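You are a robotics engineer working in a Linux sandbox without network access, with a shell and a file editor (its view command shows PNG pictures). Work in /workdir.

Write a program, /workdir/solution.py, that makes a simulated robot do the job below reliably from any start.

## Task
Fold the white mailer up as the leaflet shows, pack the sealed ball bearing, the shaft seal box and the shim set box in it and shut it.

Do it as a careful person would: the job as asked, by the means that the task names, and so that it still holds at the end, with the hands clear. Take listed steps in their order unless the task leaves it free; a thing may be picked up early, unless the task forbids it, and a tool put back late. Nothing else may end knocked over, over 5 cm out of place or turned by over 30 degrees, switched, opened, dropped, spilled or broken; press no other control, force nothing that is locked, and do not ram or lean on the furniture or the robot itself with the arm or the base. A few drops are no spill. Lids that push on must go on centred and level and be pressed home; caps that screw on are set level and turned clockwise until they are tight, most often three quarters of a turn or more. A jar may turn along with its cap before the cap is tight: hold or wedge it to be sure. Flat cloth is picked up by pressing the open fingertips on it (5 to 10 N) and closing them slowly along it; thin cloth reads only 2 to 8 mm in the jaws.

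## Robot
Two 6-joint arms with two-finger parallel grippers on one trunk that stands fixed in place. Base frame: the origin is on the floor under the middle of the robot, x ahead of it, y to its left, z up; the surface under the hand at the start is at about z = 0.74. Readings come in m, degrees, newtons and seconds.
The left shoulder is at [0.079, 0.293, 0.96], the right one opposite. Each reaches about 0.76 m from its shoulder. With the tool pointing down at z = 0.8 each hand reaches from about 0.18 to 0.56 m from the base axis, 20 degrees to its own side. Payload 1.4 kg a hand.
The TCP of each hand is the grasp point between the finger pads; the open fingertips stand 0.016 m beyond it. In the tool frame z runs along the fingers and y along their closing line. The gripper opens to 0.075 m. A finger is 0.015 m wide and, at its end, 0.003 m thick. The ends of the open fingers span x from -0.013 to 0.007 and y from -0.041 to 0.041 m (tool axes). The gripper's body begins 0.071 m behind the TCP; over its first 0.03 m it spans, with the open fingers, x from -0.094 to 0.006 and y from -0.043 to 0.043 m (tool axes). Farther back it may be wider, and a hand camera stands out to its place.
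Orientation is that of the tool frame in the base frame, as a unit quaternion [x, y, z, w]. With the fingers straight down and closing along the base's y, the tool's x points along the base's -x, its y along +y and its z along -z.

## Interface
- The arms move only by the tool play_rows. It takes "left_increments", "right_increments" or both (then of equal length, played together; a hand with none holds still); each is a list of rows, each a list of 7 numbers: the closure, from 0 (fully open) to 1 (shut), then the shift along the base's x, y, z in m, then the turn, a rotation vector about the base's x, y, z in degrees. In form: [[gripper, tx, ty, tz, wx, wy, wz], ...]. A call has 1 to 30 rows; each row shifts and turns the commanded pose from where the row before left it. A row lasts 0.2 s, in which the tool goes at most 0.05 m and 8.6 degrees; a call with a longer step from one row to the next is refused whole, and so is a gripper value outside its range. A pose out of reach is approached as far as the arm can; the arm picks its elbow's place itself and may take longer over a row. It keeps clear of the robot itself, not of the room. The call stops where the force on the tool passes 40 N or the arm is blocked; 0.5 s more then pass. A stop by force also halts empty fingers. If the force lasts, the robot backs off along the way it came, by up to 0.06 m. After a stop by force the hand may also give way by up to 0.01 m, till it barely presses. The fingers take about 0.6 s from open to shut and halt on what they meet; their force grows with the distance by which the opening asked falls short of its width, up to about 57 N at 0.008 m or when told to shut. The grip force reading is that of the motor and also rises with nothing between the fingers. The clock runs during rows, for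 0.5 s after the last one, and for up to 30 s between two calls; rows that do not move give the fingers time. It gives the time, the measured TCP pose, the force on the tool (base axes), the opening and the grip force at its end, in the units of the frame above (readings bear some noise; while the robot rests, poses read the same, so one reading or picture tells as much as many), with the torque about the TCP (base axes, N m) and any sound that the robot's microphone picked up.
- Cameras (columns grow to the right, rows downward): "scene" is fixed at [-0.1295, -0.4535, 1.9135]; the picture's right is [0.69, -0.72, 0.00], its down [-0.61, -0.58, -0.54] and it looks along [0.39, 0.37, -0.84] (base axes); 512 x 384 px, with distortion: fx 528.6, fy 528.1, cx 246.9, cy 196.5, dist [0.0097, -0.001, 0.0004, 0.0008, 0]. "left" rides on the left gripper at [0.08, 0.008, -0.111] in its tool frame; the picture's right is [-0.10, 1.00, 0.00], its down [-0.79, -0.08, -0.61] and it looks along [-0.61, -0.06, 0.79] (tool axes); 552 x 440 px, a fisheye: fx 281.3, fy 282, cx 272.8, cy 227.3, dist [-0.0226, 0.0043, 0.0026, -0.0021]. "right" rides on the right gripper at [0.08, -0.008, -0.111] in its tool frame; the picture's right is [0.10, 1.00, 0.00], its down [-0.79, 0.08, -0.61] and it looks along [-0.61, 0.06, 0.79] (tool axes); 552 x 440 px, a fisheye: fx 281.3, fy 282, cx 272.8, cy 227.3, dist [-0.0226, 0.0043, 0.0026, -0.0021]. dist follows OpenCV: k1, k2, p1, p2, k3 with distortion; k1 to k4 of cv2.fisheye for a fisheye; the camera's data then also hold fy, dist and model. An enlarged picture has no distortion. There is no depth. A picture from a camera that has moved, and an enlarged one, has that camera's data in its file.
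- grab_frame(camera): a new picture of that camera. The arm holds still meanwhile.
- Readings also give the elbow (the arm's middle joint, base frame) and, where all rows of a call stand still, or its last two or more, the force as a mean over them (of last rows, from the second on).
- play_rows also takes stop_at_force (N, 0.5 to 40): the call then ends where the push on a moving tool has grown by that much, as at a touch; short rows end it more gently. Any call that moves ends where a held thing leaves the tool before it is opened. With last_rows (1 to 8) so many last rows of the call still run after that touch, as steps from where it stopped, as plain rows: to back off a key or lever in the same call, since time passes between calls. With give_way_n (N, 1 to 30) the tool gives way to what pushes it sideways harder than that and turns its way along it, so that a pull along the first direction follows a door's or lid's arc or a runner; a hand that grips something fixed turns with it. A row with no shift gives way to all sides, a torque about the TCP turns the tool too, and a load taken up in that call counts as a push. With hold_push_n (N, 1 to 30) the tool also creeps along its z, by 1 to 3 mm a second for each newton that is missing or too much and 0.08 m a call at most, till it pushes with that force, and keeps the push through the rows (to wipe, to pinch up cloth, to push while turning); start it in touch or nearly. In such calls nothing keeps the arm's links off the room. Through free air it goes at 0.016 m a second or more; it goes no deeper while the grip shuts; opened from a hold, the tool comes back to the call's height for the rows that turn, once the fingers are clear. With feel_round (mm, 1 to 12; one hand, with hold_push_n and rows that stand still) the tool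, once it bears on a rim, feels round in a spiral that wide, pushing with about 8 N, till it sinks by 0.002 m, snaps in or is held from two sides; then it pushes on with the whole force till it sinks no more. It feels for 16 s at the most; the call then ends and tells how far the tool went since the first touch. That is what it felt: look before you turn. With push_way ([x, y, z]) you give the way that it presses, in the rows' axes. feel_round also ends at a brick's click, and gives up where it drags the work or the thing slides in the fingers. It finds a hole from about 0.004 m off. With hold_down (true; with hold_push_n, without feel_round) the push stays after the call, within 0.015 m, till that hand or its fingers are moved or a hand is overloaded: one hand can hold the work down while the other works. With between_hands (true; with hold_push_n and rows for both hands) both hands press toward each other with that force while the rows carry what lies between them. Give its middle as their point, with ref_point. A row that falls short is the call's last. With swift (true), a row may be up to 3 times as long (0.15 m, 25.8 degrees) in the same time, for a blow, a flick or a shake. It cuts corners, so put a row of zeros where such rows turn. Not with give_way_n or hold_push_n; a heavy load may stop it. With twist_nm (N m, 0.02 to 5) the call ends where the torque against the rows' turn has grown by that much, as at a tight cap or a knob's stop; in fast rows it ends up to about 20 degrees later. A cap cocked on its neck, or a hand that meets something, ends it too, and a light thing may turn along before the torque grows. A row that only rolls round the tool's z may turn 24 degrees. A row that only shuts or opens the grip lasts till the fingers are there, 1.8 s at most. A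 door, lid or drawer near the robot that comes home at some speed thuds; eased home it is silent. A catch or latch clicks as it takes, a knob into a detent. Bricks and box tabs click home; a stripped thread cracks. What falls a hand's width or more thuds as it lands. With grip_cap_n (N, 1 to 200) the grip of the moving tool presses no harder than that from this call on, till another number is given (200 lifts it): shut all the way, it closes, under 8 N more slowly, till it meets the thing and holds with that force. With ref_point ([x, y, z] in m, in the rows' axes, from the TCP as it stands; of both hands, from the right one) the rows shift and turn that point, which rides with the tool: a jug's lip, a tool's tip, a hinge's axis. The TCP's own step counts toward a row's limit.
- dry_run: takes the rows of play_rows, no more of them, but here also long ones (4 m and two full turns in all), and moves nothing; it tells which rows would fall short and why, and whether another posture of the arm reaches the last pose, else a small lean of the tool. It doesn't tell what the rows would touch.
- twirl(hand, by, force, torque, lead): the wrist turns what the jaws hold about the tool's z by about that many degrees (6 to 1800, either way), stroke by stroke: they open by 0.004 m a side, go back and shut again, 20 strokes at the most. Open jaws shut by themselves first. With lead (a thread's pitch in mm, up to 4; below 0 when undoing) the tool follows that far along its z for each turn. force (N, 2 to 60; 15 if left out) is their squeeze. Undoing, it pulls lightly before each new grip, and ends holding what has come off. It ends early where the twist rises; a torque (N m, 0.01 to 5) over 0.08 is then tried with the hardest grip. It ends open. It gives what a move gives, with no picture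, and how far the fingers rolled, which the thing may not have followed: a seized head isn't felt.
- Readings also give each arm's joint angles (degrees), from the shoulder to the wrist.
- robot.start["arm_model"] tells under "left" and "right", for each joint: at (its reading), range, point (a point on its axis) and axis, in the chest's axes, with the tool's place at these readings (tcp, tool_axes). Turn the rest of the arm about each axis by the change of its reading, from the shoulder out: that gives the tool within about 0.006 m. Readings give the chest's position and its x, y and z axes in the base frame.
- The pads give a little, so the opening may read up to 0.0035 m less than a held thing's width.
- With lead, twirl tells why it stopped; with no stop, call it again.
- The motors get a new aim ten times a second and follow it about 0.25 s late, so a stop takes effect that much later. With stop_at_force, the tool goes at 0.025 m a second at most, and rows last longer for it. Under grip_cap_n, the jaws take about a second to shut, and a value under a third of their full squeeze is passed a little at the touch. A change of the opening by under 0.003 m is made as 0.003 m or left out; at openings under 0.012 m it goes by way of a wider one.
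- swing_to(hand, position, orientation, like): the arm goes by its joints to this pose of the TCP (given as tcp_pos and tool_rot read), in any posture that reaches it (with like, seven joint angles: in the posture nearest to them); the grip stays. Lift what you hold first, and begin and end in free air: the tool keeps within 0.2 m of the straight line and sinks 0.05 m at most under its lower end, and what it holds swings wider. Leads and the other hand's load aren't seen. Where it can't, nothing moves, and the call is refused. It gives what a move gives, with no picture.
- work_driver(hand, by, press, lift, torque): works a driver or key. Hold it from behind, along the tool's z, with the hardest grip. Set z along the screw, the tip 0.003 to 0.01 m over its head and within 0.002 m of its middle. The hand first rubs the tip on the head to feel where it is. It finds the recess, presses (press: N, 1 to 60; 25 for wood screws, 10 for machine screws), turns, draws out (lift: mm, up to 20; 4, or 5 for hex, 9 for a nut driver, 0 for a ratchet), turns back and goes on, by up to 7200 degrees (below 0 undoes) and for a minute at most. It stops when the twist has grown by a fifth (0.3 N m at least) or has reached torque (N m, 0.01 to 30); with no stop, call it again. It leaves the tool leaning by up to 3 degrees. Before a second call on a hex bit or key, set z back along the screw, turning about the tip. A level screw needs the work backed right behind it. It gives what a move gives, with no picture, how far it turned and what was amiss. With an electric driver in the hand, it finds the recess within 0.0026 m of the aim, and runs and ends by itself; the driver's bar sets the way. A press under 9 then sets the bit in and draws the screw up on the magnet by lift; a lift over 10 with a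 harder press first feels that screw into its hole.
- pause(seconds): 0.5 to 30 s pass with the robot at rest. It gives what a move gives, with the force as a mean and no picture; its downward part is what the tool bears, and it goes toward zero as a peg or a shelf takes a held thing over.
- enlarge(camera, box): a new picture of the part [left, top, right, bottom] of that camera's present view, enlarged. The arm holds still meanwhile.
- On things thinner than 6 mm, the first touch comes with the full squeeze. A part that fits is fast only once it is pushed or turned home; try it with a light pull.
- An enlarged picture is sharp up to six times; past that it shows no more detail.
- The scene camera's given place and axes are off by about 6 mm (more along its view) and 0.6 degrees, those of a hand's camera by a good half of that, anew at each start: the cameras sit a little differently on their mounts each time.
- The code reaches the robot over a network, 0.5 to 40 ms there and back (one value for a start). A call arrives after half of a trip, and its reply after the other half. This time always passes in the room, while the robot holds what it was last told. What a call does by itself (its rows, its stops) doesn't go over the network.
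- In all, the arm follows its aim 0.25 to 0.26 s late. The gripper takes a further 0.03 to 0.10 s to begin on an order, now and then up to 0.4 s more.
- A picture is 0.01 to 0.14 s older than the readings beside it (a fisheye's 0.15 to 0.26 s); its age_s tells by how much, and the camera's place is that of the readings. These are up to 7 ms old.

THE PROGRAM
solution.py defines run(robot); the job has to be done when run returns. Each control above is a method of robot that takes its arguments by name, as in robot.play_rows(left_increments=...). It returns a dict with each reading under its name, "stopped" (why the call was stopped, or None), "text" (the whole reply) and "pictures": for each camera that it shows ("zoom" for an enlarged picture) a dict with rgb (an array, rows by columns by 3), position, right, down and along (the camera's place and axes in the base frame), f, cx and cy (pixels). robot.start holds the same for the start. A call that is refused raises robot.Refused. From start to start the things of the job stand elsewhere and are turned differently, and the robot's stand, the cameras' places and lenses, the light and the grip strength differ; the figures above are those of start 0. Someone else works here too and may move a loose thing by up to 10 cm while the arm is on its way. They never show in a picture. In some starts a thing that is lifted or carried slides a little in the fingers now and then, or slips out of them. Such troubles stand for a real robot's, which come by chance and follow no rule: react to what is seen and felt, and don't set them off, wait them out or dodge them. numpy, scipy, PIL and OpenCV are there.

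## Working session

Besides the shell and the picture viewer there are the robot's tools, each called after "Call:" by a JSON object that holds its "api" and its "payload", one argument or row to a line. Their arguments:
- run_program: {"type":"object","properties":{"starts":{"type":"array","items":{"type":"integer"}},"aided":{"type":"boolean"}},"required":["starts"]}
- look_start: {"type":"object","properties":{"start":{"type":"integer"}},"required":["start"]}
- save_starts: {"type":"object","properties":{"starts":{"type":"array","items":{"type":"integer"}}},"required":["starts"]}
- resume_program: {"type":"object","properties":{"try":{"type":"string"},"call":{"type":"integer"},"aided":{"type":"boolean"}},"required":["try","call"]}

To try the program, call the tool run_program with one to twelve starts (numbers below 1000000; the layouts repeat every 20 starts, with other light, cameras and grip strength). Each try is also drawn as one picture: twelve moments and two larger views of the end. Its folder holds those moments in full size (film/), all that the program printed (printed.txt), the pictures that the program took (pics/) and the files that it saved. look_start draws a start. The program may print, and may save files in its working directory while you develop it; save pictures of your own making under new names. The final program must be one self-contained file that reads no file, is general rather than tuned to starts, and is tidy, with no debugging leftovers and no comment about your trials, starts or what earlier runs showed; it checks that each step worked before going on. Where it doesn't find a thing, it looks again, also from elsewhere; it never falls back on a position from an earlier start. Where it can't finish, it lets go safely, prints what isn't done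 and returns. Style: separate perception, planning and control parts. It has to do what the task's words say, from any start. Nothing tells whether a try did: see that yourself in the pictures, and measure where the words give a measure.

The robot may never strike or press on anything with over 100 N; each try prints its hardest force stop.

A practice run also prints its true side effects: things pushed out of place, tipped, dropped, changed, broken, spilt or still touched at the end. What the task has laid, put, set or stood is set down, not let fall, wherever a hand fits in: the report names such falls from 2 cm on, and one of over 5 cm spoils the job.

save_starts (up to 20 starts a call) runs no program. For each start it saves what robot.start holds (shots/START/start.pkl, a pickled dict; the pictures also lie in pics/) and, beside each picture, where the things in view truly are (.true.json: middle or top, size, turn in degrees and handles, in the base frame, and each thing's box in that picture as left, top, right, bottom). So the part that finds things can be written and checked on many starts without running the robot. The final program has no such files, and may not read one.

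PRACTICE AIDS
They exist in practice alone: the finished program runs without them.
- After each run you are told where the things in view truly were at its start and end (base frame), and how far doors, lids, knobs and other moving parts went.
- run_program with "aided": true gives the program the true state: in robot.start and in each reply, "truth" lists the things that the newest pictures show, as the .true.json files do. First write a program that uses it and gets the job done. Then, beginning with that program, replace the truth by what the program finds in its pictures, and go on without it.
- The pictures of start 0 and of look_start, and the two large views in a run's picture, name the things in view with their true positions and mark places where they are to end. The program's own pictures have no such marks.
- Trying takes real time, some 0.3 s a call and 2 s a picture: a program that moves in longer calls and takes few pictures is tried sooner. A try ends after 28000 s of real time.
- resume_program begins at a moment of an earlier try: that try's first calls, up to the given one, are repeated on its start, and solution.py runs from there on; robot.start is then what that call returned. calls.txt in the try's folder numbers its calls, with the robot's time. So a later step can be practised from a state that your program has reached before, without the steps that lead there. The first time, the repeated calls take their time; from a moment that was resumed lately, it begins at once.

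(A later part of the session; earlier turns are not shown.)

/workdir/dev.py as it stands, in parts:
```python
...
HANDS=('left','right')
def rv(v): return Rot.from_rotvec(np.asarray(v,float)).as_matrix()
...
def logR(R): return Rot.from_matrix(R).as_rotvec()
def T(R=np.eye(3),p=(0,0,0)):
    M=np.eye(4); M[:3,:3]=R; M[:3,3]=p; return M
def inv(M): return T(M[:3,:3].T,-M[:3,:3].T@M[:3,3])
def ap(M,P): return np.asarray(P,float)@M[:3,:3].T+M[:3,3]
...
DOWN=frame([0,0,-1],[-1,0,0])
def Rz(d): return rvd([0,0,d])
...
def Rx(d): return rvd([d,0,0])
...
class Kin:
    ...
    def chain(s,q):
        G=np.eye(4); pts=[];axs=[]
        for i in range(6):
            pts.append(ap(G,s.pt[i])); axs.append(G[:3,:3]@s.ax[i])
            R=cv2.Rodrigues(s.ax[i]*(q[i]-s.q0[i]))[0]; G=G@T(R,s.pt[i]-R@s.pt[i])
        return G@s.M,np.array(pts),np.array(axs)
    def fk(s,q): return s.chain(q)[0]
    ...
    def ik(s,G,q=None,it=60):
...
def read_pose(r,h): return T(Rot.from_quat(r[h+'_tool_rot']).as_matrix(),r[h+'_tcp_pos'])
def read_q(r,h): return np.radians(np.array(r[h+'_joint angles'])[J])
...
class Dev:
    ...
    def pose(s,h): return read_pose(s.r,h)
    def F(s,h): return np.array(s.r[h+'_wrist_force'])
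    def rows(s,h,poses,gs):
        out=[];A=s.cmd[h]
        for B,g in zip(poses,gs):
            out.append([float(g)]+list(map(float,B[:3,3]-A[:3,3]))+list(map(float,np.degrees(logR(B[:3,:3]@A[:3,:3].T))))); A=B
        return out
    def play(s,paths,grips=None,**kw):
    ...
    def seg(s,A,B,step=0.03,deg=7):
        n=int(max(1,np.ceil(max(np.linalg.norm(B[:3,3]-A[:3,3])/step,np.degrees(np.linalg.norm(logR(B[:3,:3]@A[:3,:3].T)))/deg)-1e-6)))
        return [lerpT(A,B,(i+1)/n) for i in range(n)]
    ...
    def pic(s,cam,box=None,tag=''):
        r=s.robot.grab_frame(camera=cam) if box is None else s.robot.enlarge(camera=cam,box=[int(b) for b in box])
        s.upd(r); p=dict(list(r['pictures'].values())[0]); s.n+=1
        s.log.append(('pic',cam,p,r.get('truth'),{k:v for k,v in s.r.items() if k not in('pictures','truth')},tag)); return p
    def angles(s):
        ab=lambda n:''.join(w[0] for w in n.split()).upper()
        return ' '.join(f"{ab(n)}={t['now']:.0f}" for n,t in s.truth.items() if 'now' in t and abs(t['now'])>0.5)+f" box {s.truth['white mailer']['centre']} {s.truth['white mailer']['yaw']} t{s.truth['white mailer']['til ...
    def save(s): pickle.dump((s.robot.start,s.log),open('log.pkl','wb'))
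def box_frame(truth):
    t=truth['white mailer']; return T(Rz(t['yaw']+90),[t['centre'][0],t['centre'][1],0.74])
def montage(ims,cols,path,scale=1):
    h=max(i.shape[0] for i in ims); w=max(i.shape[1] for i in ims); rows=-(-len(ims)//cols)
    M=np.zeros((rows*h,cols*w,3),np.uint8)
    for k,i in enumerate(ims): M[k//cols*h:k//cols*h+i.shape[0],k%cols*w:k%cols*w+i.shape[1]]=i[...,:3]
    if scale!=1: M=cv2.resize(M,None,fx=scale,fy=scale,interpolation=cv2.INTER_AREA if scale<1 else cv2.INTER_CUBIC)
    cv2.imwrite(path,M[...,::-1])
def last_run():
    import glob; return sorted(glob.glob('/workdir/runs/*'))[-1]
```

```bash
cd /workdir; cat > tmp/cal2.py <<'EOF'
import sys; sys.path.insert(0,'/workdir')
from model import *
from scipy.optimize import least_squares
D=pickle.load(open('tmp/cal.pkl','rb'))
for run in sorted(set(d[0] for d in D)):
    st,log=pickle.load(open(f'runs/{run}/log.pkl','rb'))
    for h in HANDS:
        K=Kin(st['arm_model'][h],np.array(st['chest position']))
        S=[d for d in D if d[0]==run and d[1]==h and d[7]>100 and d[6]<.26]
        X=S[0][4]
        e=np.array([np.r_[(K.fk(d[2])[:3,3]-d[3][:3,3])*1e3,np.degrees(logR(K.fk(d[2])[:3,:3]@d[3][:3,:3].T))] for d in S])
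        print(run,h,'fk vs read',e.mean(0).round(2),e.std(0).round(2),'Xstd',np.std([d[4][:3,3] for d in S],0)*1e3)
        def grav(q):
            M,p,a=K.chain(q); ms=[(1.5,(p[1]+p[2])/2,1),(1.0,(p[2]+p[3])/2,2),(.45,p[3],3),(.4,p[4],4),(.7,ap(M,[-.04,0,-.1]),5)]
            return np.array([sum(np.cross(c-p[j],[0,0,-9.81*m])@a[j] for m,c,l in ms if l>=j) for j in range(6)])
        Gq=[grav(d[2]) for d in S]
        for mode in ('off','off+sag','off+sag+sign','off+scale'):
            def res(x,full=False):
                r=[];Xc=X@T(rv(x[6:9]),x[9:12]); W=T(Rz(np.degrees(x[12])),[x[13],x[14],0])
                for d,g in zip(S,Gq):
                    dq=x[:6].copy()
                    if 'sag' in mode: dq+=x[15:21]*g
                    if 'sign' in mode: dq+=x[21:27]*np.tanh(g/.05)
                    if 'scale' in mode: dq+=x[21:27]*(d[2]-K.q0)
                    Mt=K.fk(d[2]+dq)@inv(K.fk(d[2]))@d[3]; Mo=W@d[5]@inv(Xc)
                    r.append(np.r_[(Mt[:3,3]-Mo[:3,3])*1e3,np.degrees(logR(Mt[:3,:3]@Mo[:3,:3].T))*3])
                r=np.array(r)
                if full: return r
                return np.r_[r.ravel(),x[:6]/.05,x[6:9]/.007,x[9:12]/.003,x[12]/.005,x[13:15]/.001,x[15:]/.05]
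            s=least_squares(res,np.zeros(27),x_scale='jac'); x=s.x; r=res(x,True)
            print('  ',mode,'rms mm',np.sqrt((r[:,:3]**2).mean(0)).round(2),'deg',(np.sqrt((r[:,3:]**2).mean(0))/3).round(2),'off',np.degrees(x[:6]).round(1),'cam',np.degrees(x[6:9]).round(1),(x[9:12]*1e3).round(1),'sag',np.degrees(x[15:21]).round(2) if 'sag' in mode else '',np.degrees(x[21:]).round(2) if mode[-4:] in('sign','cale') else '')
EOF
python3 tmp/cal2.py
```

```text
004_start5 left fk vs read [-0.05  0.05  0.01  0.01 -0.02 -0.02] [0.26 0.19 0.24 0.06 0.08 0.07] Xstd [0.1585 0.1495 0.1531]
   off rms mm [1.09 0.8  0.55] deg [0.23 0.21 0.2 ] off [ 0.6 -0.1  0.3 -0.1  2.6  1.7] cam [-0.1  0.4  0.1] [ 4.   3.2 -4.7] sag  
   off+sag rms mm [0.82 0.68 0.6 ] deg [0.19 0.16 0.18] off [ 0.5 -0.5  0.3 -0.2  2.6  1.7] cam [0.  0.4 0.1] [ 4.   2.6 -3.7] sag [-0.    0.02 -0.03  1.08  0.69  0.62] 
   off+sag+sign rms mm [0.78 0.7  0.59] deg [0.2  0.15 0.17] off [ 0.6 -0.2  0.1 -0.1  2.5  1.7] cam [-0.   0.4  0. ] [ 4.1  2.5 -3.7] sag [-0.    0.02 -0.03  0.99 -0.03  0.03] [-0.   -0.2   0.12  0.03  0.16  0.53]
   off+scale rms mm [0.96 0.73 0.5 ] deg [0.19 0.18 0.14] off [ 0.7  0.1 -0.1 -0.2  2.6  1.6] cam [-0.1  0.3  0. ] [ 4.1  3.  -4.3] sag  [-0.5  -0.4  -0.28 -0.86 -0.25 -0.15]
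004_start5 right fk vs read [-0.13 -0.07 -0.27 -0.02 -0.    0.02] [0.15 0.18 0.22 0.05 0.06 0.06] Xstd [0.094  0.2102 0.1083]
   off rms mm [1.52 1.51 0.91] deg [0.31 0.27 0.26] off [-2.3  0.8 -0.2  2.3 -2.2 -1. ] cam [-0.6 -0.2 -0.2] [ 0.6  2.1 -5.1] sag  
   off+sag rms mm [1.25 1.6  0.92] deg [0.32 0.2  0.25] off [-2.4  0.4 -1.   2.4 -2.3 -1. ] cam [-0.4 -0.2 -0.2] [ 0.4  1.2 -3.5] sag [0.   0.02 0.12 1.33 1.55 0.04] 
   off+sag+sign rms mm [1.04 1.57 0.88] deg [0.31 0.21 0.25] off [-2.4  0.3 -0.3  2.4 -2.2 -1. ] cam [-0.4 -0.2 -0.2] [ 0.4  1.2 -3.7] sag [ 0.    0.01  0.04  0.18 -1.37  0.01] [ 0.    0.31 -0.33  0.4   0.47  0.12]
   off+scale rms mm [1.29 1.17 1.15] deg [0.33 0.19 0.25] off [-1.8  1.  -0.3  2.  -2.2 -1. ] cam [-0.5 -0.2 -0.2] [ 0.7  2.3 -4.8] sag  [-0.84 -0.66 -0.72 -1.13 -0.63 -0.08]
005_start11 left fk vs read [ 0.25 -0.16 -0.05 -0.   -0.    0.02] [0.23 0.15 0.19 0.04 0.06 0.05] Xstd [0.2006 0.1848 0.1953]
   off rms mm [1.85 1.   1.23] deg [0.25 0.3  0.25] off [-1.2  0.3  0.5  2.8  2.8  0.2] cam [-0.7  0.3  0.1] [ 2.1  1.2 -3.6] sag  
   off+sag rms mm [1.23 1.04 1.03] deg [0.26 0.23 0.24] off [-1.1  0.5 -0.6  2.7  2.9  0.3] cam [-0.5  0.2  0. ] [ 2.3  0.6 -3.1] sag [ 0.   -0.03  0.14  0.84  0.9   0.65] 
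   off+sag+sign rms mm [1.16 1.02 1.02] deg [0.28 0.22 0.24] off [-1.   0.3 -0.3  2.8  2.8  0.4] cam [-0.5  0.2  0. ] [ 2.3  0.6 -3.1] sag [ 0.   -0.03  0.13  0.69 -0.27  0.03] [ 0.    0.31 -0.27  0.07  0.3   0.4 ]
   off+scale rms mm [1.59 0.9  0.96] deg [0.27 0.24 0.19] off [-1.   0.7  0.3  2.3  2.9  0.3] cam [-0.6  0.2 -0. ] [ 2.4  1.4 -4.1] sag  [-0.39 -0.97 -0.53 -0.8  -0.24 -0.29]
005_start11 right fk vs read [ 0.22 -0.21  0.   -0.    0.01 -0.03] [0.27 0.23 0.24 0.06 0.06 0.05] Xstd [0.1867 0.1671 0.1436]
   off rms mm [1.06 0.89 0.67] deg [0.19 0.26 0.26] off [-0.  -0.2  1.  -1.7 -0.2 -0.5] cam [-0.3 -0.1 -0.1] [ 0.3  3.8 -3. ] sag  
   off+sag rms mm [0.81 0.71 0.57] deg [0.16 0.2  0.23] off [-0.1 -1.5  0.9 -1.6 -0.3 -0.4] cam [-0.1 -0.  -0. ] [ 0.   3.7 -2. ] sag [0.   0.12 0.07 0.97 1.1  1.19] 
   off+sag+sign rms mm [0.73 0.73 0.52] deg [0.15 0.19 0.21] off [-0.1 -0.7  0.4 -1.5 -0.3 -0.4] cam [-0.2 -0.  -0. ] [ 0.   3.5 -1.9] sag [-0.    0.11  0.04  0.53  0.14  0.03] [-0.   -0.71  0.45  0.13  0.21  0.88]
   off+scale rms mm [0.87 0.57 0.53] deg [0.18 0.19 0.19] off [ 0.1 -0.2  1.3 -2.  -0.2 -0.5] cam [-0.2  0.  -0. ] [ 0.1  4.5 -3.1] sag  [-0.51 -0.12 -0.67 -0.65 -0.33 -0.08]
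```

```bash
cd /workdir; cat > tmp/fr.py <<'EOF'
import sys; sys.path.insert(0,'/workdir')
from model import *
for run in sys.argv[1:]:
    st,log=pickle.load(open(f'runs/{run}/log.pkl','rb'))
    for h in HANDS:
        K=Kin(st['arm_model'][h],np.array(st['chest position']))
        prev=K.q0; rows=[]; last=None
        for l in log:
            if l[0]!='move': continue
            q=read_q(l[1],h); qc,e=K.ik(l[2][h],q)
            if abs(qc-prev).max()>1e-3: last=qc-prev; moved=True
            else:
                if last is not None and moved: rows.append((np.degrees(last),np.degrees(q-qc),l[1][h+'_wrist_force'],(read_pose(l[1],h)[:3,3]-l[2][h][:3,3])*1e3))
                moved=False
            prev=qc
        D=np.array([r[0] for r in rows]);E=np.array([r[1] for r in rows])
        print(run,h,len(D))
        for j in range(6):
            pos=D[:,j]>3; neg=D[:,j]<-3
            print('  j',j,'up %.2f+-%.2f'%(E[pos,j].mean(),E[pos,j].std()),'down %.2f+-%.2f'%(E[neg,j].mean(),E[neg,j].std()))
        print('  F',np.mean([r[2] for r in rows],0),np.std([r[2] for r in rows],0),'err',np.mean([r[3] for r in rows],0),np.std([r[3] for r in rows],0))
EOF
python3 tmp/fr.py 004_start5 005_start11
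```

```text
004_start5 left 18
  j 0 up -0.42+-0.21 down 0.25+-0.18
  j 1 up -0.76+-0.77 down 1.97+-0.29
  j 2 up -0.85+-0.32 down 0.64+-0.85
  j 3 up -0.91+-0.92 down 0.72+-0.17
  j 4 up -1.36+-0.12 down 0.80+-0.67
  j 5 up -0.66+-0.25 down 0.55+-0.25
  F [ 0.0833 -0.2556 -0.0778] [1.6483 1.3749 0.9897] err [-0.2289 -0.3699 -3.8758] [3.6989 3.2911 6.5962]
004_start5 right 18
  j 0 up -0.30+-0.17 down 0.50+-0.19
  j 1 up -1.35+-0.19 down 1.76+-0.39
  j 2 up -1.13+-0.38 down 0.76+-0.79
  j 3 up -0.51+-0.83 down 0.83+-0.87
  j 4 up -1.10+-0.16 down 0.88+-0.15
  j 5 up -0.60+-0.48 down 0.82+-0.21
  F [ 0.2722  0.1389 -0.0333] [2.1728 1.4603 0.6489] err [ 0.3266  0.3627 -0.3737] [4.1917 3.4824 6.7206]
005_start11 left 22
  j 0 up -1.07+-0.71 down -0.30+-0.57
  j 1 up -0.23+-1.33 down 1.17+-1.56
  j 2 up -0.40+-1.25 down 0.24+-2.41
  j 3 up 0.02+-1.88 down 0.62+-1.95
  j 4 up -1.79+-0.72 down 0.02+-0.97
  j 5 up 0.60+-1.01 down 1.75+-0.87
  F [ 0.1227 -0.2909 -0.2364] [2.114  1.3166 0.8014] err [-0.123   0.3702 -0.9598] [4.1199 2.4457 6.0726]
005_start11 right 21
  j 0 up 2.23+-2.26 down -3.61+-8.82
  j 1 up -11.13+-8.57 down -5.93+-6.32
  j 2 up 19.54+-12.48 down 29.83+-11.90
  j 3 up -15.42+-10.65 down -12.56+-14.28
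  j 4 up -8.23+-5.11 down -5.87+-3.88
  j 5 up 10.58+-8.10 down 9.70+-12.02
  F [ 0.6667  0.3381 -0.1048] [1.4692 1.2609 1.0298] err [-76.8045 -21.8669 -25.2589] [12.1515 22.4745  5.8367]
```

```bash
cd /workdir; python3 - <<'EOF'
import pickle
st,log=pickle.load(open('runs/005_start11/log.pkl','rb'))
for l in log[:5]:
    if l[0]=='move':
        t=l[1]['text']; print([x for x in t.split('\n') if not x.startswith(('left_','right_','chest'))], l[1]['right_tcp_pos'], l[2]['right'][:3,3])
EOF
cat >> dev.py <<'EOF'

DEAD=np.radians([0.35,1.4,0.9,0.8,1.0,0.6]); SAG=np.radians([0,.03,.08,1.0,1.0,.8])
def grav(K,q):
    M,p,a=K.chain(q); ms=[(1.5,(p[1]+p[2])/2,1),(1.0,(p[2]+p[3])/2,2),(.45,p[3],3),(.4,p[4],4),(.7,ap(M,[-.04,0,-.1]),5)]
    return np.array([sum(np.cross(c-p[j],[0,0,-9.81*m])@a[j] for m,c,l in ms if l>=j) for j in range(6)])
class Ctl(Dev):
    """true-pose control with joint friction feed-forward"""
    def __init__(s,robot,off,start=None):
        super().__init__(robot)
        st=pickle.load(open(f'/workdir/shots/{start}/start.pkl','rb')) if 'arm_model' not in robot.start else robot.start
        s.kin={h:Kin(st['arm_model'][h],np.array(st['chest position'])) for h in HANDS}
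        s.off={h:np.radians(off[h]) for h in HANDS}
        s.qd={h:read_q(s.r,h) for h in HANDS}; s.dir={h:np.zeros(6) for h in HANDS}; s.bias={h:np.zeros(6) for h in HANDS}
        s.goal={h:s.true(h) for h in HANDS}; s.B=box_frame(s.truth) if 'white mailer' in s.truth else None
    def true(s,h,q=None):
        q=read_q(s.r,h) if q is None else q; K=s.kin[h]; return K.fk(q+s.off[h]+SAG*grav(K,q))
    def solve(s,h,G,q):
        K=s.kin[h]; e=s.off[h]+SAG*grav(K,q); qt,err=K.ik(G,q+e); q=qt-e
        if err>2e-3 or (q<K.lim[:,0]+.02).any() or (q>K.lim[:,1]-.02).any(): s.p('  REACH',h,round(err,4),np.degrees(q).round(0))
        return np.clip(q,K.lim[:,0]+.03,K.lim[:,1]-.03)
    def mv(s,step=0.02,deg=5,grips=None,kw={},ff=True,**tg):
        paths={}
        for h,Ts in tg.items():
            Ts=Ts if isinstance(Ts,list) else [Ts]; A=s.goal[h]; P=[]
            for G in Ts: P+=s.seg(A,G,step,deg); A=G
            s.goal[h]=A; out=[]; q=s.qd[h]; last=s.cmd[h]
            for G in P:
                qn=s.solve(h,G,q); dq=qn-q; q=qn
                if ff: s.dir[h]=np.clip(s.dir[h]+dq/np.radians(.15),-1,1)
                C=s.kin[h].fk(q+DEAD*s.dir[h]+s.bias[h]); out+=s.seg(last,C,.045,8); last=C
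            s.qd[h]=q; paths[h]=out
        r=s.play(paths,grips,**kw)
        if r['stopped']:
            for h in tg: s.sync(h)
        return r
    def sync(s,h):
        s.qd[h]=read_q(s.r,h); s.dir[h]=np.zeros(6); s.bias[h]=np.zeros(6); s.goal[h]=s.true(h); s.cmd[h]=s.pose(h)
    def fix(s,*hs,n=3,tol=0.001):
        for _ in range(n):
            paths={}
            for h in hs:
                e=s.qd[h]-read_q(s.r,h)
                if np.linalg.norm(s.true(h)[:3,3]-s.goal[h][:3,3])<tol: continue
                for j in range(6):
                    if abs(e[j])<np.radians(.12): continue
                    if np.sign(e[j])*s.dir[h][j]>.99: s.bias[h][j]+=e[j]*.9
                    else: s.dir[h][j]=np.sign(e[j]); s.bias[h][j]+=e[j]*.3
                paths[h]=s.seg(s.cmd[h],s.kin[h].fk(s.qd[h]+DEAD*s.dir[h]+s.bias[h]),.045,8); paths[h]+=paths[h][-1:]
            if not paths: break
            s.play(paths)
    def tip(s,h,pt=(0,0,.016)): return ap(inv(s.B),ap(s.true(h),pt))*1e3
    def at(s,R,p,pt=(0,0,.016)):
        R=s.B[:3,:3]@R; return T(R,ap(s.B,np.array(p)/1e3)-R@np.array(pt))
    def st(s,tag,h,pt=(0,0,.016),cam=None):
        if cam:
            for c in cam.split(): s.pic(c,tag=tag)
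        s.p(f"{tag} {h[0]} tip {s.tip(h,pt).round(1)} goal {(ap(inv(s.B),ap(s.goal[h],pt))*1e3).round(0)} F {s.F(h)} w {s.r[h+'_gripper_width']}",s.angles() if cam else '')
OFF11={'left':[-1.1,0.5,-0.6,2.7,2.9,0.3],'right':[-0.1,-1.0,0.9,-1.6,-0.3,-0.4]}
EOF
cat > solution.py <<'EOF'
import sys; sys.path.insert(0,'/workdir')
from dev import *
def run(robot):
    d=Ctl(robot,OFF11)
    try: exp(d)
    finally: d.save()
def exp(d):
    RL=Rx(-25)@DOWN
    RR=Rx(45)@DOWN
    lo=(0,-0.039,0.016)
    assert (RR@[0,-1,0])[2]<0
    d.mv(left=d.at(RL,[0,50,40]),right=d.at(RR,[0,-250,40],lo),grips={'left':1})
    d.st('a','left'); d.st('a','right',lo)
    d.fix('left','right')
    d.st('a','left'); d.st('a','right',lo)
    d.mv(left=d.at(RL,[0,50,10]),right=d.at(RR,[0,-250,10],lo),step=.01)
    for z in (10,7,4,1,-2,-5,-8):
        d.mv(left=d.at(RL,[0,50,z]),right=d.at(RR,[0,-250,z],lo),step=.002)
        d.st('down','left'); d.st('down','right',lo)
    d.mv(left=d.at(RL,[0,50,-15]),right=d.at(RR,[0,-250,-3],lo),step=.002,ff=False)
    for v in (-240,-232,-226,-220,-214,-208,-200):
        d.mv(right=d.at(RR,[0,v,-3],lo),step=.002)
        d.st('in','right',lo,'right')
    for z in (0,4,8,14,20,30):
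        d.mv(right=d.at(RR,[0,-200,z],lo),step=.002)
        d.st('up','right',lo,'right')
EOF
cat > show.py <<'EOF'
import sys; sys.path.insert(0,'/workdir')
from dev import *
import argparse
a=argparse.ArgumentParser(); a.add_argument('-r',default=None); a.add_argument('-i',default=None); a.add_argument('-c',default=None); a.add_argument('-n',type=int,default=4); a.add_argument('-s',type=float,default=.7); a.add_argument('-crop',default=None); a.add_argument('-t',default=None); a=a.parse_args()
import glob
run=last_run() if a.r is None else glob.glob(f'/workdir/runs/{a.r}*')[0]
st,log=pickle.load(open(run+'/log.pkl','rb'))
P=[l for l in log if l[0]=='pic' and (a.c is None or l[1] in a.c.split(',')) and (a.t is None or l[5] in a.t.split(','))]
idx=list(range(len(P)))
if a.i: idx=eval('idx['+a.i+']') if ':' in a.i else [idx[int(x)] for x in a.i.split(',')]
ims=[]
for i in idx:
    im=P[i][2]['rgb'].copy()
    if a.crop: x0,y0,x1,y1=map(int,a.crop.split(',')); im=im[y0:y1,x0:x1].copy()
    cv2.putText(im,f'{i} {P[i][1][0]} {P[i][5]}',(4,18),0,.6,(255,255,0),2); ims.append(im)
montage(ims,a.n,'/workdir/tmp/a.png',a.s); print(run,len(P))
EOF
```

```text
['time: 3.0', "left joints allow a turn about the tool's z of: [90.0, -150.0]"] [0.3093, -0.1218, 0.9496] [ 0.3093 -0.1218  0.9496]
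['time: 4.5', "right joints allow a turn about the tool's z of: [90.0, -160.0]"] [0.3094, -0.1218, 0.9496] [ 0.3093 -0.1218  0.9496]
['time: 5.8', 'right hand out of reach, approached as far as the arm can: row 4 (row 4: joint 4 at its end (1 is at the shoulder); short by 0.011 m and 0.0 degrees)', "right joints allow a turn about the tool's z of: [80.0, -10.0]"] [0.3953, -0.0676, 0.9754] [ 0.491 -0.001  1.   ]
['time: 6.5', "right joints allow a turn about the tool's z of: [80.0, -10.0]"] [0.3918, -0.0694, 0.9764] [ 0.491 -0.001  1.   ]
```

Call:
{"api": "run_program", "payload": {
  "starts": [11],
  "aided": true
}}

```text
start 11: the program ran to its end; ended at 30 s after 39 calls; force stops 0; side effects: kit mailer is still touched; picture: runs/006_start11/film.png
truly, at the start (base frame, m): white mailer middle [0.331, -0.001, 0.741], turned -90.0 degrees; sealed ball bearing middle [0.477, 0.334, 0.75], turned -121.0 degrees; white mailer inside top [0.335, -0.001, 0.743], turned -90.0 degrees; shaft seal box middle [0.584, -0.193, 0.749], turned -78.0 degrees; shim set box middle [0.42, -0.291, 0.748], turned 17.0 degrees; white mailer right outer wall middle [0.331, -0.131, 0.741], turned to 0.0 degrees (shut 90.0, open 0.0); white mailer right wall top middle [0.331, -0.166, 0.741], turned to 0.0 degrees (shut 90.0, open 0.0); white mailer right front ear middle [0.239, -0.123, 0.741], turned to -0.0 degrees (shut 90.0, open 0.0); white mailer right inner wall middle [0.331, -0.2, 0.741], turned to 0.0 degrees (shut 90.0, open 0.0); white mailer right back ear middle [0.423, -0.123, 0.741], turned to 0.0 degrees (shut 90.0, open 0.0); white mailer left front ear middle [0.24, 0.122, 0.741], turned to -0.0 degrees (shut 90.0, open 0.0);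 white mailer front wall middle [0.238, -0.001, 0.741], turned to 0.0 degrees (shut 90.0, open 0.0); white mailer left outer wall middle [0.331, 0.129, 0.741], turned to 0.0 degrees (shut 90.0, open 0.0); white mailer left wall top middle [0.331, 0.164, 0.741], turned to 0.0 degrees (shut 90.0, open 0.0); white mailer back wall middle [0.424, -0.001, 0.741], turned to -0.0 degrees (shut 90.0, open 0.0); white mailer left inner wall middle [0.332, 0.198, 0.741], turned to 0.0 degrees (shut 90.0, open 0.0)
truly, at the end (base frame, m): white mailer middle [0.332, 0.003, 0.741], turned -91.0 degrees; sealed ball bearing middle [0.477, 0.334, 0.75], turned -121.0 degrees; white mailer inside top [0.336, 0.003, 0.743], turned -91.0 degrees; shaft seal box middle [0.584, -0.193, 0.749], turned -78.0 degrees; shim set box middle [0.42, -0.291, 0.748], turned 17.0 degrees; white mailer right inner wall middle [0.33, -0.196, 0.743], turned to 1.0 degrees (shut 90.0, open 0.0); white mailer right wall top middle [0.331, -0.161, 0.742], turned to 0.9 degrees (shut 90.0, open 0.0); white mailer left outer wall middle [0.334, 0.133, 0.742], turned to 0.0 degrees (shut 90.0, open 0.0); white mailer right outer wall middle [0.331, -0.127, 0.742], turned to 0.1 degrees (shut 90.0, open 0.0); white mailer back wall middle [0.426, 0.003, 0.742], turned to 0.0 degrees (shut 90.0, open 0.0); white mailer front wall middle [0.24, 0.004, 0.742], turned to 0.0 degrees (shut 90.0, open 0.0); white mailer left back ear middle [0.425, 0.125, 0.742], turned to 0.0 degrees (shut 90.0, open 0.0); white mailer left wall top middle [0.334, 0.168, 0.742], turned to -0.0 degrees (shut 90.0, open 0.0); white mailer left front ear middle [0.242, 0.127, 0.742], turned to 0.0 degrees (shut 90.0, open 0.0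); white mailer right back ear middle [0.423, -0.12, 0.742], turned to 0.0 degrees (shut 90.0, open 0.0); white mailer right front ear middle [0.239, -0.118, 0.742], turned to 0.0 degrees (shut 90.0, open 0.0)
truly, parts that move: white mailer right outer wall turns from 90 (shut) to 0 (open) degrees: 0 at the start, 0 to 0.9 on the way, 0.1 at the end; white mailer right wall top turns from 90 (shut) to 0 (open) degrees: 0 at the start, 0 to 1.1 on the way, 0.9 at the end; white mailer right front ear turns from 90 (shut) to 0 (open) degrees: -0 at the start, -0 to -0 on the way, 0 at the end; white mailer right inner wall turns from 90 (shut) to 0 (open) degrees: 0 at the start, 0 to 1 on the way, 1 at the end; white mailer right back ear turns from 90 (shut) to 0 (open) degrees: 0 at the start, 0 to 0 on the way, 0 at the end; white mailer left front ear turns from 90 (shut) to 0 (open) degrees: -0 at the start, -0 to -0 on the way, 0 at the end; white mailer front wall turns from 90 (shut) to 0 (open) degrees: 0 at the start, 0 to 0 on the way, 0 at the end; white mailer left outer wall turns from 90 (shut) to 0 (open) degrees: 0 at the start, 0 to 0 on the way, 0 at the end
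```

```bash
cd /workdir; cat $(ls -d runs/* | tail -1)/log.txt; python3 show.py -i 1,3,5,6,8,9,10,12
```

```text
a l tip [-6.3 55.1 35.9] goal [ 0. 50. 40.] F [ 0.6 -1.2  0.6] w 0.0 
a r tip [  -2.4 -251.4   37.8] goal [   0. -250.   40.] F [-2.1  1.2  1.7] w 0.075 
a l tip [-0.9 50.1 37.8] goal [ 0. 50. 40.] F [ 0.3 -0.4  0.5] w 0.0 
a r tip [   0.4 -249.5   39.9] goal [   0. -250.   40.] F [-0.9  0.1 -1.5] w 0.075 
down l tip [-1.  50.2  7.1] goal [ 0. 50. 10.] F [ 1.2 -0.6  0.3] w 0.0 
down r tip [  -0.6 -249.3    9.4] goal [   0. -250.   10.] F [ 0.1 -0.3  0.3] w 0.075 
down l tip [ 0.4 49.4  7.2] goal [ 0. 50.  7.] F [-0.6 -0.6  0.6] w 0.0 
down r tip [  -1.6 -249.1    6.5] goal [   0. -250.    7.] F [-0.3  0.1  1.2] w 0.075 
down l tip [ 0.3 49.5  3.8] goal [ 0. 50.  4.] F [-0.3 -0.3  1. ] w 0.0 
down r tip [  -1.4 -249.2    3.8] goal [   0. -250.    4.] F [0.8 0.3 0.8] w 0.075 
down l tip [ 0.7 49.2  2.7] goal [ 0. 50.  1.] F [-0.2  0.1  1.5] w 0.0 
down r tip [  -1.7 -249.1    1.4] goal [   0. -250.    1.] F [ 0.3 -0.7  1.3] w 0.075 
down l tip [ 0.4 49.4  2.1] goal [ 0. 50. -2.] F [-0.8 -0.2  4.7] w 0.0 
down r tip [  -1.1 -249.7   -0.4] goal [   0. -250.   -2.] F [-1.2 -1.3  3.3] w 0.0748 
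down l tip [ 0.5 49.4  1.8] goal [ 0. 50. -5.] F [-0.3  0.9  5.2] w 0.0 
down r tip [  -1.2 -249.2   -0.9] goal [   0. -250.   -5.] F [ 1.1 -2.9  5.4] w 0.0748 
down l tip [ 0.2 48.7  1.4] goal [ 0. 50. -8.] F [-0.5  2.3  8.3] w 0.0 
down r tip [  -0.8 -249.3   -1. ] goal [   0. -250.   -8.] F [ 0.1 -2.5  7.4] w 0.0748 
in r tip [   0.7 -244.3   -0.1] goal [   0. -240.   -3.] F [ 1.4 -3.3  1.1] w 0.075  box [0.331, -0.001, 0.741] -90.0 t0
in r tip [   2.2 -235.5    0.1] goal [   0. -232.   -3.] F [ 1.4 -3.4  0.9] w 0.075  box [0.331, -0.001, 0.741] -90.0 t0
in r tip [   2.7 -230.5    0.2] goal [   0. -226.   -3.] F [ 2.4 -2.4  0.7] w 0.075  box [0.331, -0.001, 0.741] -90.0 t0
in r tip [   3.1 -228.3    0.2] goal [   0. -220.   -3.] F [ 1.7 -5.9  1.3] w 0.075  box [0.331, -0.001, 0.741] -90.0 t0
in r tip [   4.2 -227.9   -0.1] goal [   0. -214.   -3.] F [ 1.5 -7.3  4.7] w 0.075  box [0.331, -0.001, 0.741] -90.0 t0
in r tip [   4.2 -227.5   -0. ] goal [   0. -208.   -3.] F [ 1.4 -9.5  4.5] w 0.075  box [0.331, -0.001, 0.741] -90.0 t0
in r tip [   4.7 -222.9    0. ] goal [   0. -200.   -3.] F [  1.  -11.2   7.5] w 0.075  box [0.332, 0.003, 0.741] -91.0 t0
up r tip [   5.  -222.8    0.2] goal [   0. -200.    0.] F [  0.3 -11.    5.1] w 0.075  box [0.332, 0.003, 0.741] -91.0 t0
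up r tip [   4.9 -222.8    0.4] goal [   0. -200.    4.] F [  0.6 -10.8   2.6] w 0.075  box [0.332, 0.003, 0.741] -91.0 t0
up r tip [   4.8 -222.5    0.7] goal [   0. -200.    8.] F [ 0.2 -8.3 -1.4] w 0.075  box [0.332, 0.003, 0.741] -91.0 t0
up r tip [   4.4 -222.8    5.2] goal [   0. -200.   14.] F [-0.2 -7.7 -1.2] w 0.075 ROW=1 RWT=1 RIW=1 box [0.332, 0.003, 0.741] -91.0 t0
up r tip [   0.4 -201.9   17.7] goal [   0. -200.   20.] F [-0.9 -1.3 -0.6] w 0.075 RWT=1 RIW=1 box [0.332, 0.003, 0.741] -91.0 t0
up r tip [   2.  -199.7   29.4] goal [   0. -200.   30.] F [-0.3 -0.2 -1.6] w 0.075 RWT=1 RIW=1 box [0.332, 0.003, 0.741] -91.0 t0
/workdir/runs/006_start11 13
```

View /workdir/tmp/a.png

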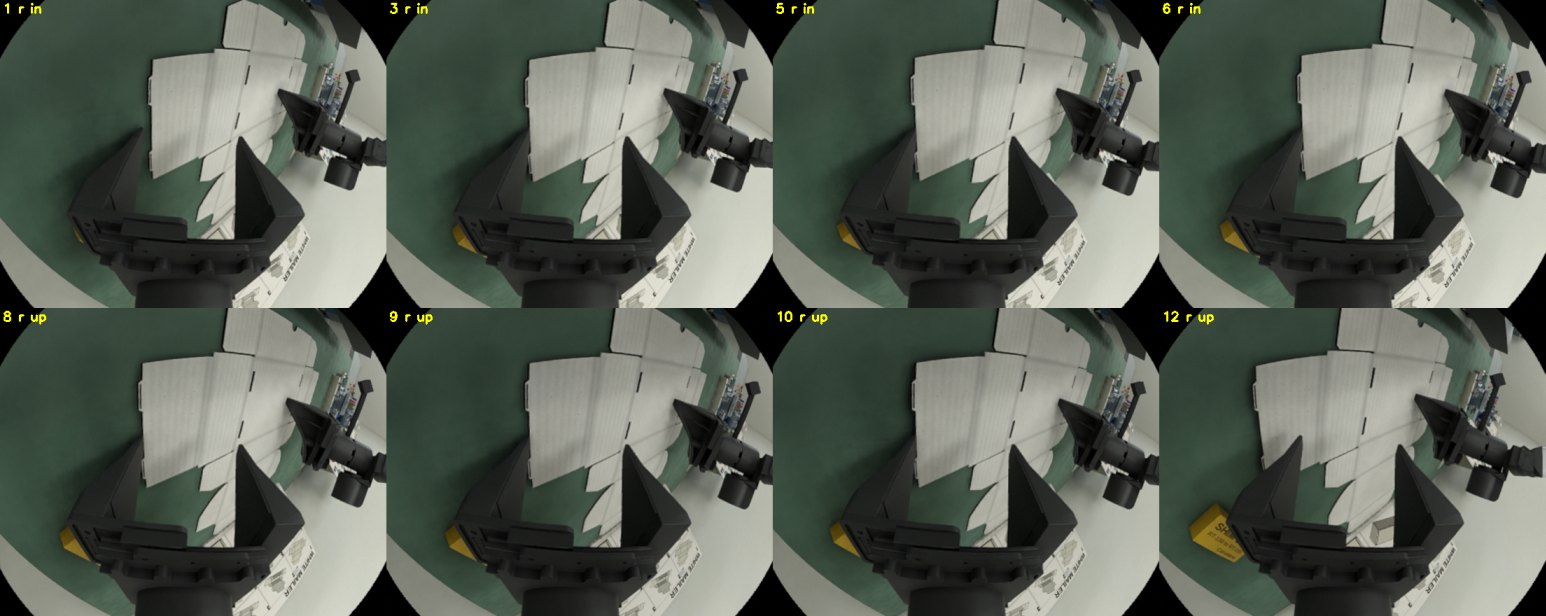

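```bash
cd /workdir; cat > solution.py <<'EOF'
import sys; sys.path.insert(0,'/workdir')
from dev import *
def run(robot):
    d=Ctl(robot,OFF11)
    try: exp(d)
    finally: d.save()
def exp(d):
    RL=Rx(-25)@DOWN
    RR=Rx(15)@DOWN
    lo=(0,-0.0375,0.016)
    d.mv(left=d.at(RL,[0,70,30]),right=d.at(RR,[0,-245,30],lo),grips={'left':1})
    d.mv(left=d.at(RL,[0,70,8]),right=d.at(RR,[0,-245,8],lo),step=.01)
    d.fix('left','right')
    d.mv(left=d.at(RL,[0,70,-12]),right=d.at(RR,[0,-245,-2],lo),step=.004)
    d.mv(right=d.at(RR,[0,-219,-2],lo),step=.004)
    d.st('in','right',lo,'right')
    def arc(a,r): return [0,-98.3-r*np.cos(np.radians(a)),r*np.sin(np.radians(a))]
    for a in (3,6,10,15,20):
        d.mv(right=d.at(RR,arc(a,121),lo),step=.003)
        d.st(f'up{a}','right',lo,'right')
    d.mv(right=d.at(RR,[0,-195,40],lo),step=.003)
    d.st(f'x','right',lo,'right')
    for v,z in ((-180,40),(-160,40),(-140,40),(-120,40),(-140,40),(-160,40),(-180,40),(-200,40),(-230,40)):
        d.mv(right=d.at(RR,[0,v,z],lo),step=.005)
        d.st(f'v{v}','right',lo,'right')
EOF
```

```text
(no output)
```

Call:
{"api": "run_program", "payload": {
  "starts": [11],
  "aided": true
}}

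```text
start 11: the program ran to its end; ended at 30 s after 38 calls; force stops 0; side effects: kit mailer is still touched; picture: runs/007_start11/film.png
truly, at the start (base frame, m): white mailer middle [0.331, -0.001, 0.741], turned -90.0 degrees; sealed ball bearing middle [0.477, 0.334, 0.75], turned -121.0 degrees; white mailer inside top [0.335, -0.001, 0.743], turned -90.0 degrees; shaft seal box middle [0.584, -0.193, 0.749], turned -78.0 degrees; shim set box middle [0.42, -0.291, 0.748], turned 17.0 degrees; white mailer right outer wall middle [0.331, -0.131, 0.741], turned to 0.0 degrees (shut 90.0, open 0.0); white mailer right wall top middle [0.331, -0.166, 0.741], turned to 0.0 degrees (shut 90.0, open 0.0); white mailer right front ear middle [0.239, -0.123, 0.741], turned to -0.0 degrees (shut 90.0, open 0.0); white mailer right inner wall middle [0.331, -0.2, 0.741], turned to 0.0 degrees (shut 90.0, open 0.0); white mailer right back ear middle [0.423, -0.123, 0.741], turned to 0.0 degrees (shut 90.0, open 0.0); white mailer left front ear middle [0.24, 0.122, 0.741], turned to -0.0 degrees (shut 90.0, open 0.0); white mailer front wall middle [0.238, -0.001, 0.741], turned to 0.0 degrees (shut 90.0, open 0.0); white mailer left outer wall middle [0.331, 0.129, 0.741], turned to 0.0 degrees (shut 90.0, open 0.0); white mailer left wall top middle [0.331, 0.164, 0.741], turned to 0.0 degrees (shut 90.0, open 0.0); white mailer back wall middle [0.424, -0.001, 0.741], turned to -0.0 degrees (shut 90.0, open 0.0); white mailer left inner wall middle [0.332, 0.198, 0.741], turned to 0.0 degrees (shut 90.0, open 0.0)
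truly, at the end (base frame, m): white mailer middle [0.331, -0.001, 0.741], turned -90.0 degrees; sealed ball bearing middle [0.477, 0.334, 0.75], turned -121.0 degrees; white mailer inside top [0.335, -0.001, 0.743], turned -90.0 degrees; shaft seal box middle [0.584, -0.193, 0.749], turned -78.0 degrees; shim set box middle [0.42, -0.291, 0.748], turned 17.0 degrees; white mailer right inner wall middle [0.331, -0.2, 0.743], turned to 0.9 degrees (shut 90.0, open 0.0); white mailer left outer wall middle [0.331, 0.129, 0.741], turned to 0.0 degrees (shut 90.0, open 0.0); white mailer right wall top middle [0.331, -0.166, 0.742], turned to 1.1 degrees (shut 90.0, open 0.0); white mailer right outer wall middle [0.331, -0.131, 0.742], turned to 0.4 degrees (shut 90.0, open 0.0); white mailer left wall top middle [0.331, 0.164, 0.741], turned to -0.0 degrees (shut 90.0, open 0.0); white mailer left back ear middle [0.423, 0.121, 0.741], turned to 0.0 degrees (shut 90.0, open 0.0); white mailer back wall middle [0.424, -0.001, 0.741], turned to 0.0 degrees (shut 90.0, open 0.0); white mailer left front ear middle [0.24, 0.121, 0.742], turned to 0.0 degrees (shut 90.0, open 0.0); white mailer front wall middle [0.238, -0.001, 0.742], turned to 0.0 degrees (shut 90.0, open 0.0); white mailer right back ear middle [0.423, -0.124, 0.742], turned to 0.0 degrees (shut 90.0, open 0.0); white mailer left inner wall middle [0.332, 0.198, 0.741], turned to -0.0 degrees (shut 90.0, open 0.0)
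truly, parts that move: white mailer right outer wall turns from 90 (shut) to 0 (open) degrees: 0 at the start, 0 to 2.6 on the way, 0.4 at the end; white mailer right wall top turns from 90 (shut) to 0 (open) degrees: 0 at the start, 0 to 1.1 on the way, 1.1 at the end; white mailer right front ear turns from 90 (shut) to 0 (open) degrees: -0 at the start, -0 to -0 on the way, 0 at the end; white mailer right inner wall turns from 90 (shut) to 0 (open) degrees: 0 at the start, 0 to 0.9 on the way, 0.9 at the end; white mailer right back ear turns from 90 (shut) to 0 (open) degrees: 0 at the start, 0 to 0 on the way, 0 at the end; white mailer left front ear turns from 90 (shut) to 0 (open) degrees: -0 at the start, -0 to -0 on the way, 0 at the end; white mailer front wall turns from 90 (shut) to 0 (open) degrees: 0 at the start, 0 to 0 on the way, 0 at the end; white mailer left outer wall turns from 90 (shut) to 0 (open) degrees: 0 at the start, 0 to 0 on the way, 0 at the end
```

```bash
cd /workdir; cat $(ls -d runs/* | tail -1)/log.txt; python3 show.py -i 1,3,5,6,8,10,12,15
```

```text
in r tip [   0.  -236.9   -0.6] goal [   0. -219.   -2.] F [-2.5 -4.1  3.3] w 0.075  box [0.331, -0.001, 0.741] -90.0 t0
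up3 r tip [   0.3 -227.8    2.5] goal [   0. -219.    6.] F [-0.1 -1.  -1.4] w 0.075 ROW=1 box [0.331, -0.001, 0.741] -90.0 t0
up6 r tip [   0.5 -227.7    8.6] goal [   0. -219.   13.] F [-0.4 -1.7 -2.7] w 0.075 ROW=3 RWT=1 RIW=1 box [0.331, -0.001, 0.741] -90.0 t0
up10 r tip [   3.7 -223.3   17.3] goal [   0. -217.   21.] F [-0.3 -0.4 -2.3] w 0.075 RWT=1 RIW=1 box [0.331, -0.001, 0.741] -90.0 t0
up15 r tip [   3.8 -219.9   28.7] goal [   0. -215.   31.] F [ 0.1 -0.1 -1.4] w 0.075 RWT=1 RIW=1 box [0.331, -0.001, 0.741] -90.0 t0
up20 r tip [   3.3 -217.6   38. ] goal [   0. -212.   41.] F [-0.4 -1.  -1.4] w 0.075 RWT=1 RIW=1 box [0.331, -0.001, 0.741] -90.0 t0
x r tip [   1.6 -200.1   37.1] goal [   0. -195.   40.] F [-1.6 -0.5  0.6] w 0.075 RWT=1 RIW=1 box [0.331, -0.001, 0.741] -90.0 t0
v-180 r tip [   0.5 -184.9   36.7] goal [   0. -180.   40.] F [-1.8 -0.2  1.4] w 0.075 RWT=1 RIW=1 box [0.331, -0.001, 0.741] -90.0 t0
v-160 r tip [   1.  -164.3   37.2] goal [   0. -160.   40.] F [-2.  -1.1  1. ] w 0.075 RWT=1 RIW=1 box [0.331, -0.001, 0.741] -90.0 t0
v-140 r tip [   1.6 -143.3   38.5] goal [   0. -140.   40.] F [-2.3 -0.7  0.3] w 0.075 RWT=1 RIW=1 box [0.331, -0.001, 0.741] -90.0 t0
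v-120 r tip [   1.9 -122.2   38.2] goal [   0. -120.   40.] F [-2.7 -1.1  0. ] w 0.075 RWT=1 RIW=1 box [0.331, -0.001, 0.741] -90.0 t0
v-140 r tip [   1.  -139.1   38. ] goal [   0. -140.   40.] F [ 2.9  1.5 -0.6] w 0.075 RWT=1 RIW=1 box [0.331, -0.001, 0.741] -90.0 t0
v-160 r tip [   3.5 -159.1   39.1] goal [   0. -160.   40.] F [ 1.8  0.9 -1.6] w 0.075 RWT=1 RIW=1 box [0.331, -0.001, 0.741] -90.0 t0
v-180 r tip [   2.3 -179.2   38.5] goal [   0. -180.   40.] F [ 0.9  0.6 -1.2] w 0.075 RWT=1 RIW=1 box [0.331, -0.001, 0.741] -90.0 t0
v-200 r tip [   3.3 -198.9   38.7] goal [   0. -200.   40.] F [ 1.   0.9 -0.9] w 0.075 RWT=1 RIW=1 box [0.331, -0.001, 0.741] -90.0 t0
v-230 r tip [   4.2 -230.1   38.1] goal [   0. -230.   40.] F [ 2.3  0.5 -1.3] w 0.075 RWT=1 RIW=1 box [0.331, -0.001, 0.741] -90.0 t0
/workdir/runs/007_start11 16
```

View /workdir/tmp/a.png

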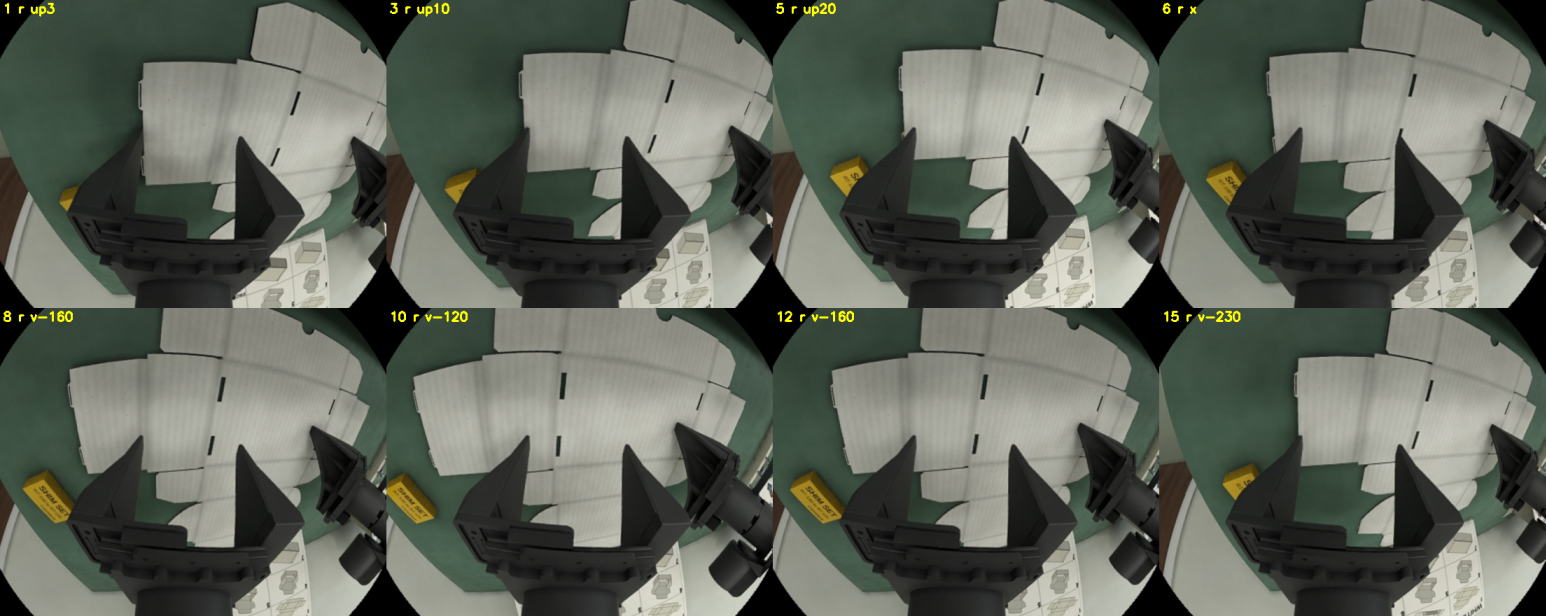

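```bash
cd /workdir; cat > solution.py <<'EOF'
import sys; sys.path.insert(0,'/workdir')
from dev import *
def run(robot):
    d=Ctl(robot,OFF11)
    try: exp(d)
    finally: d.save()
def exp(d):
    RL=Rx(-25)@DOWN
    lo=(0,-0.0375,0.016)
    d.mv(left=d.at(RL,[0,70,30]),right=d.at(DOWN,[0,-245,30],lo),grips={'left':1})
    d.mv(left=d.at(RL,[0,70,8]),step=.01)
    d.fix('left')
    d.mv(left=d.at(RL,[0,70,-18]),step=.004)
    def arc(a,r): return [0,-98.3-r*np.cos(np.radians(a)),r*np.sin(np.radians(a))]
    for tilt,over in ((5,15),(15,15),(25,15),(5,25),(15,25),(25,25)):
        RR=Rx(tilt)@DOWN
        d.mv(right=d.at(RR,[0,-240,30],lo))
        d.mv(right=d.at(RR,[0,-240,8],lo),step=.01); d.fix('right')
        d.mv(right=[d.at(RR,[0,-240,-1],lo),d.at(RR,[0,-229+over,0],lo)],step=.004)
        d.st(f'in {tilt} {over}','right',lo,'right')
        d.mv(right=[d.at(RR,arc(a,131-over),lo) for a in (2,4,6,8,10,12)],step=.005)
        d.st(f'up','right',lo,'right')
        d.mv(right=d.at(RR,[0,-250,30],lo))
        d.st(f'off','right',lo,'right')
        if d.truth['right outer wall']['now']>1.5:
            d.mv(right=[d.at(RR,[0,-250,60],lo),d.at(RR,[0,-200,60],lo),d.at(RR,[0,-200,0],lo),d.at(RR,[0,-200,30],lo)],step=.015)
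            d.st(f'flat','right',lo,'right')
EOF
```

```text
(no output)
```

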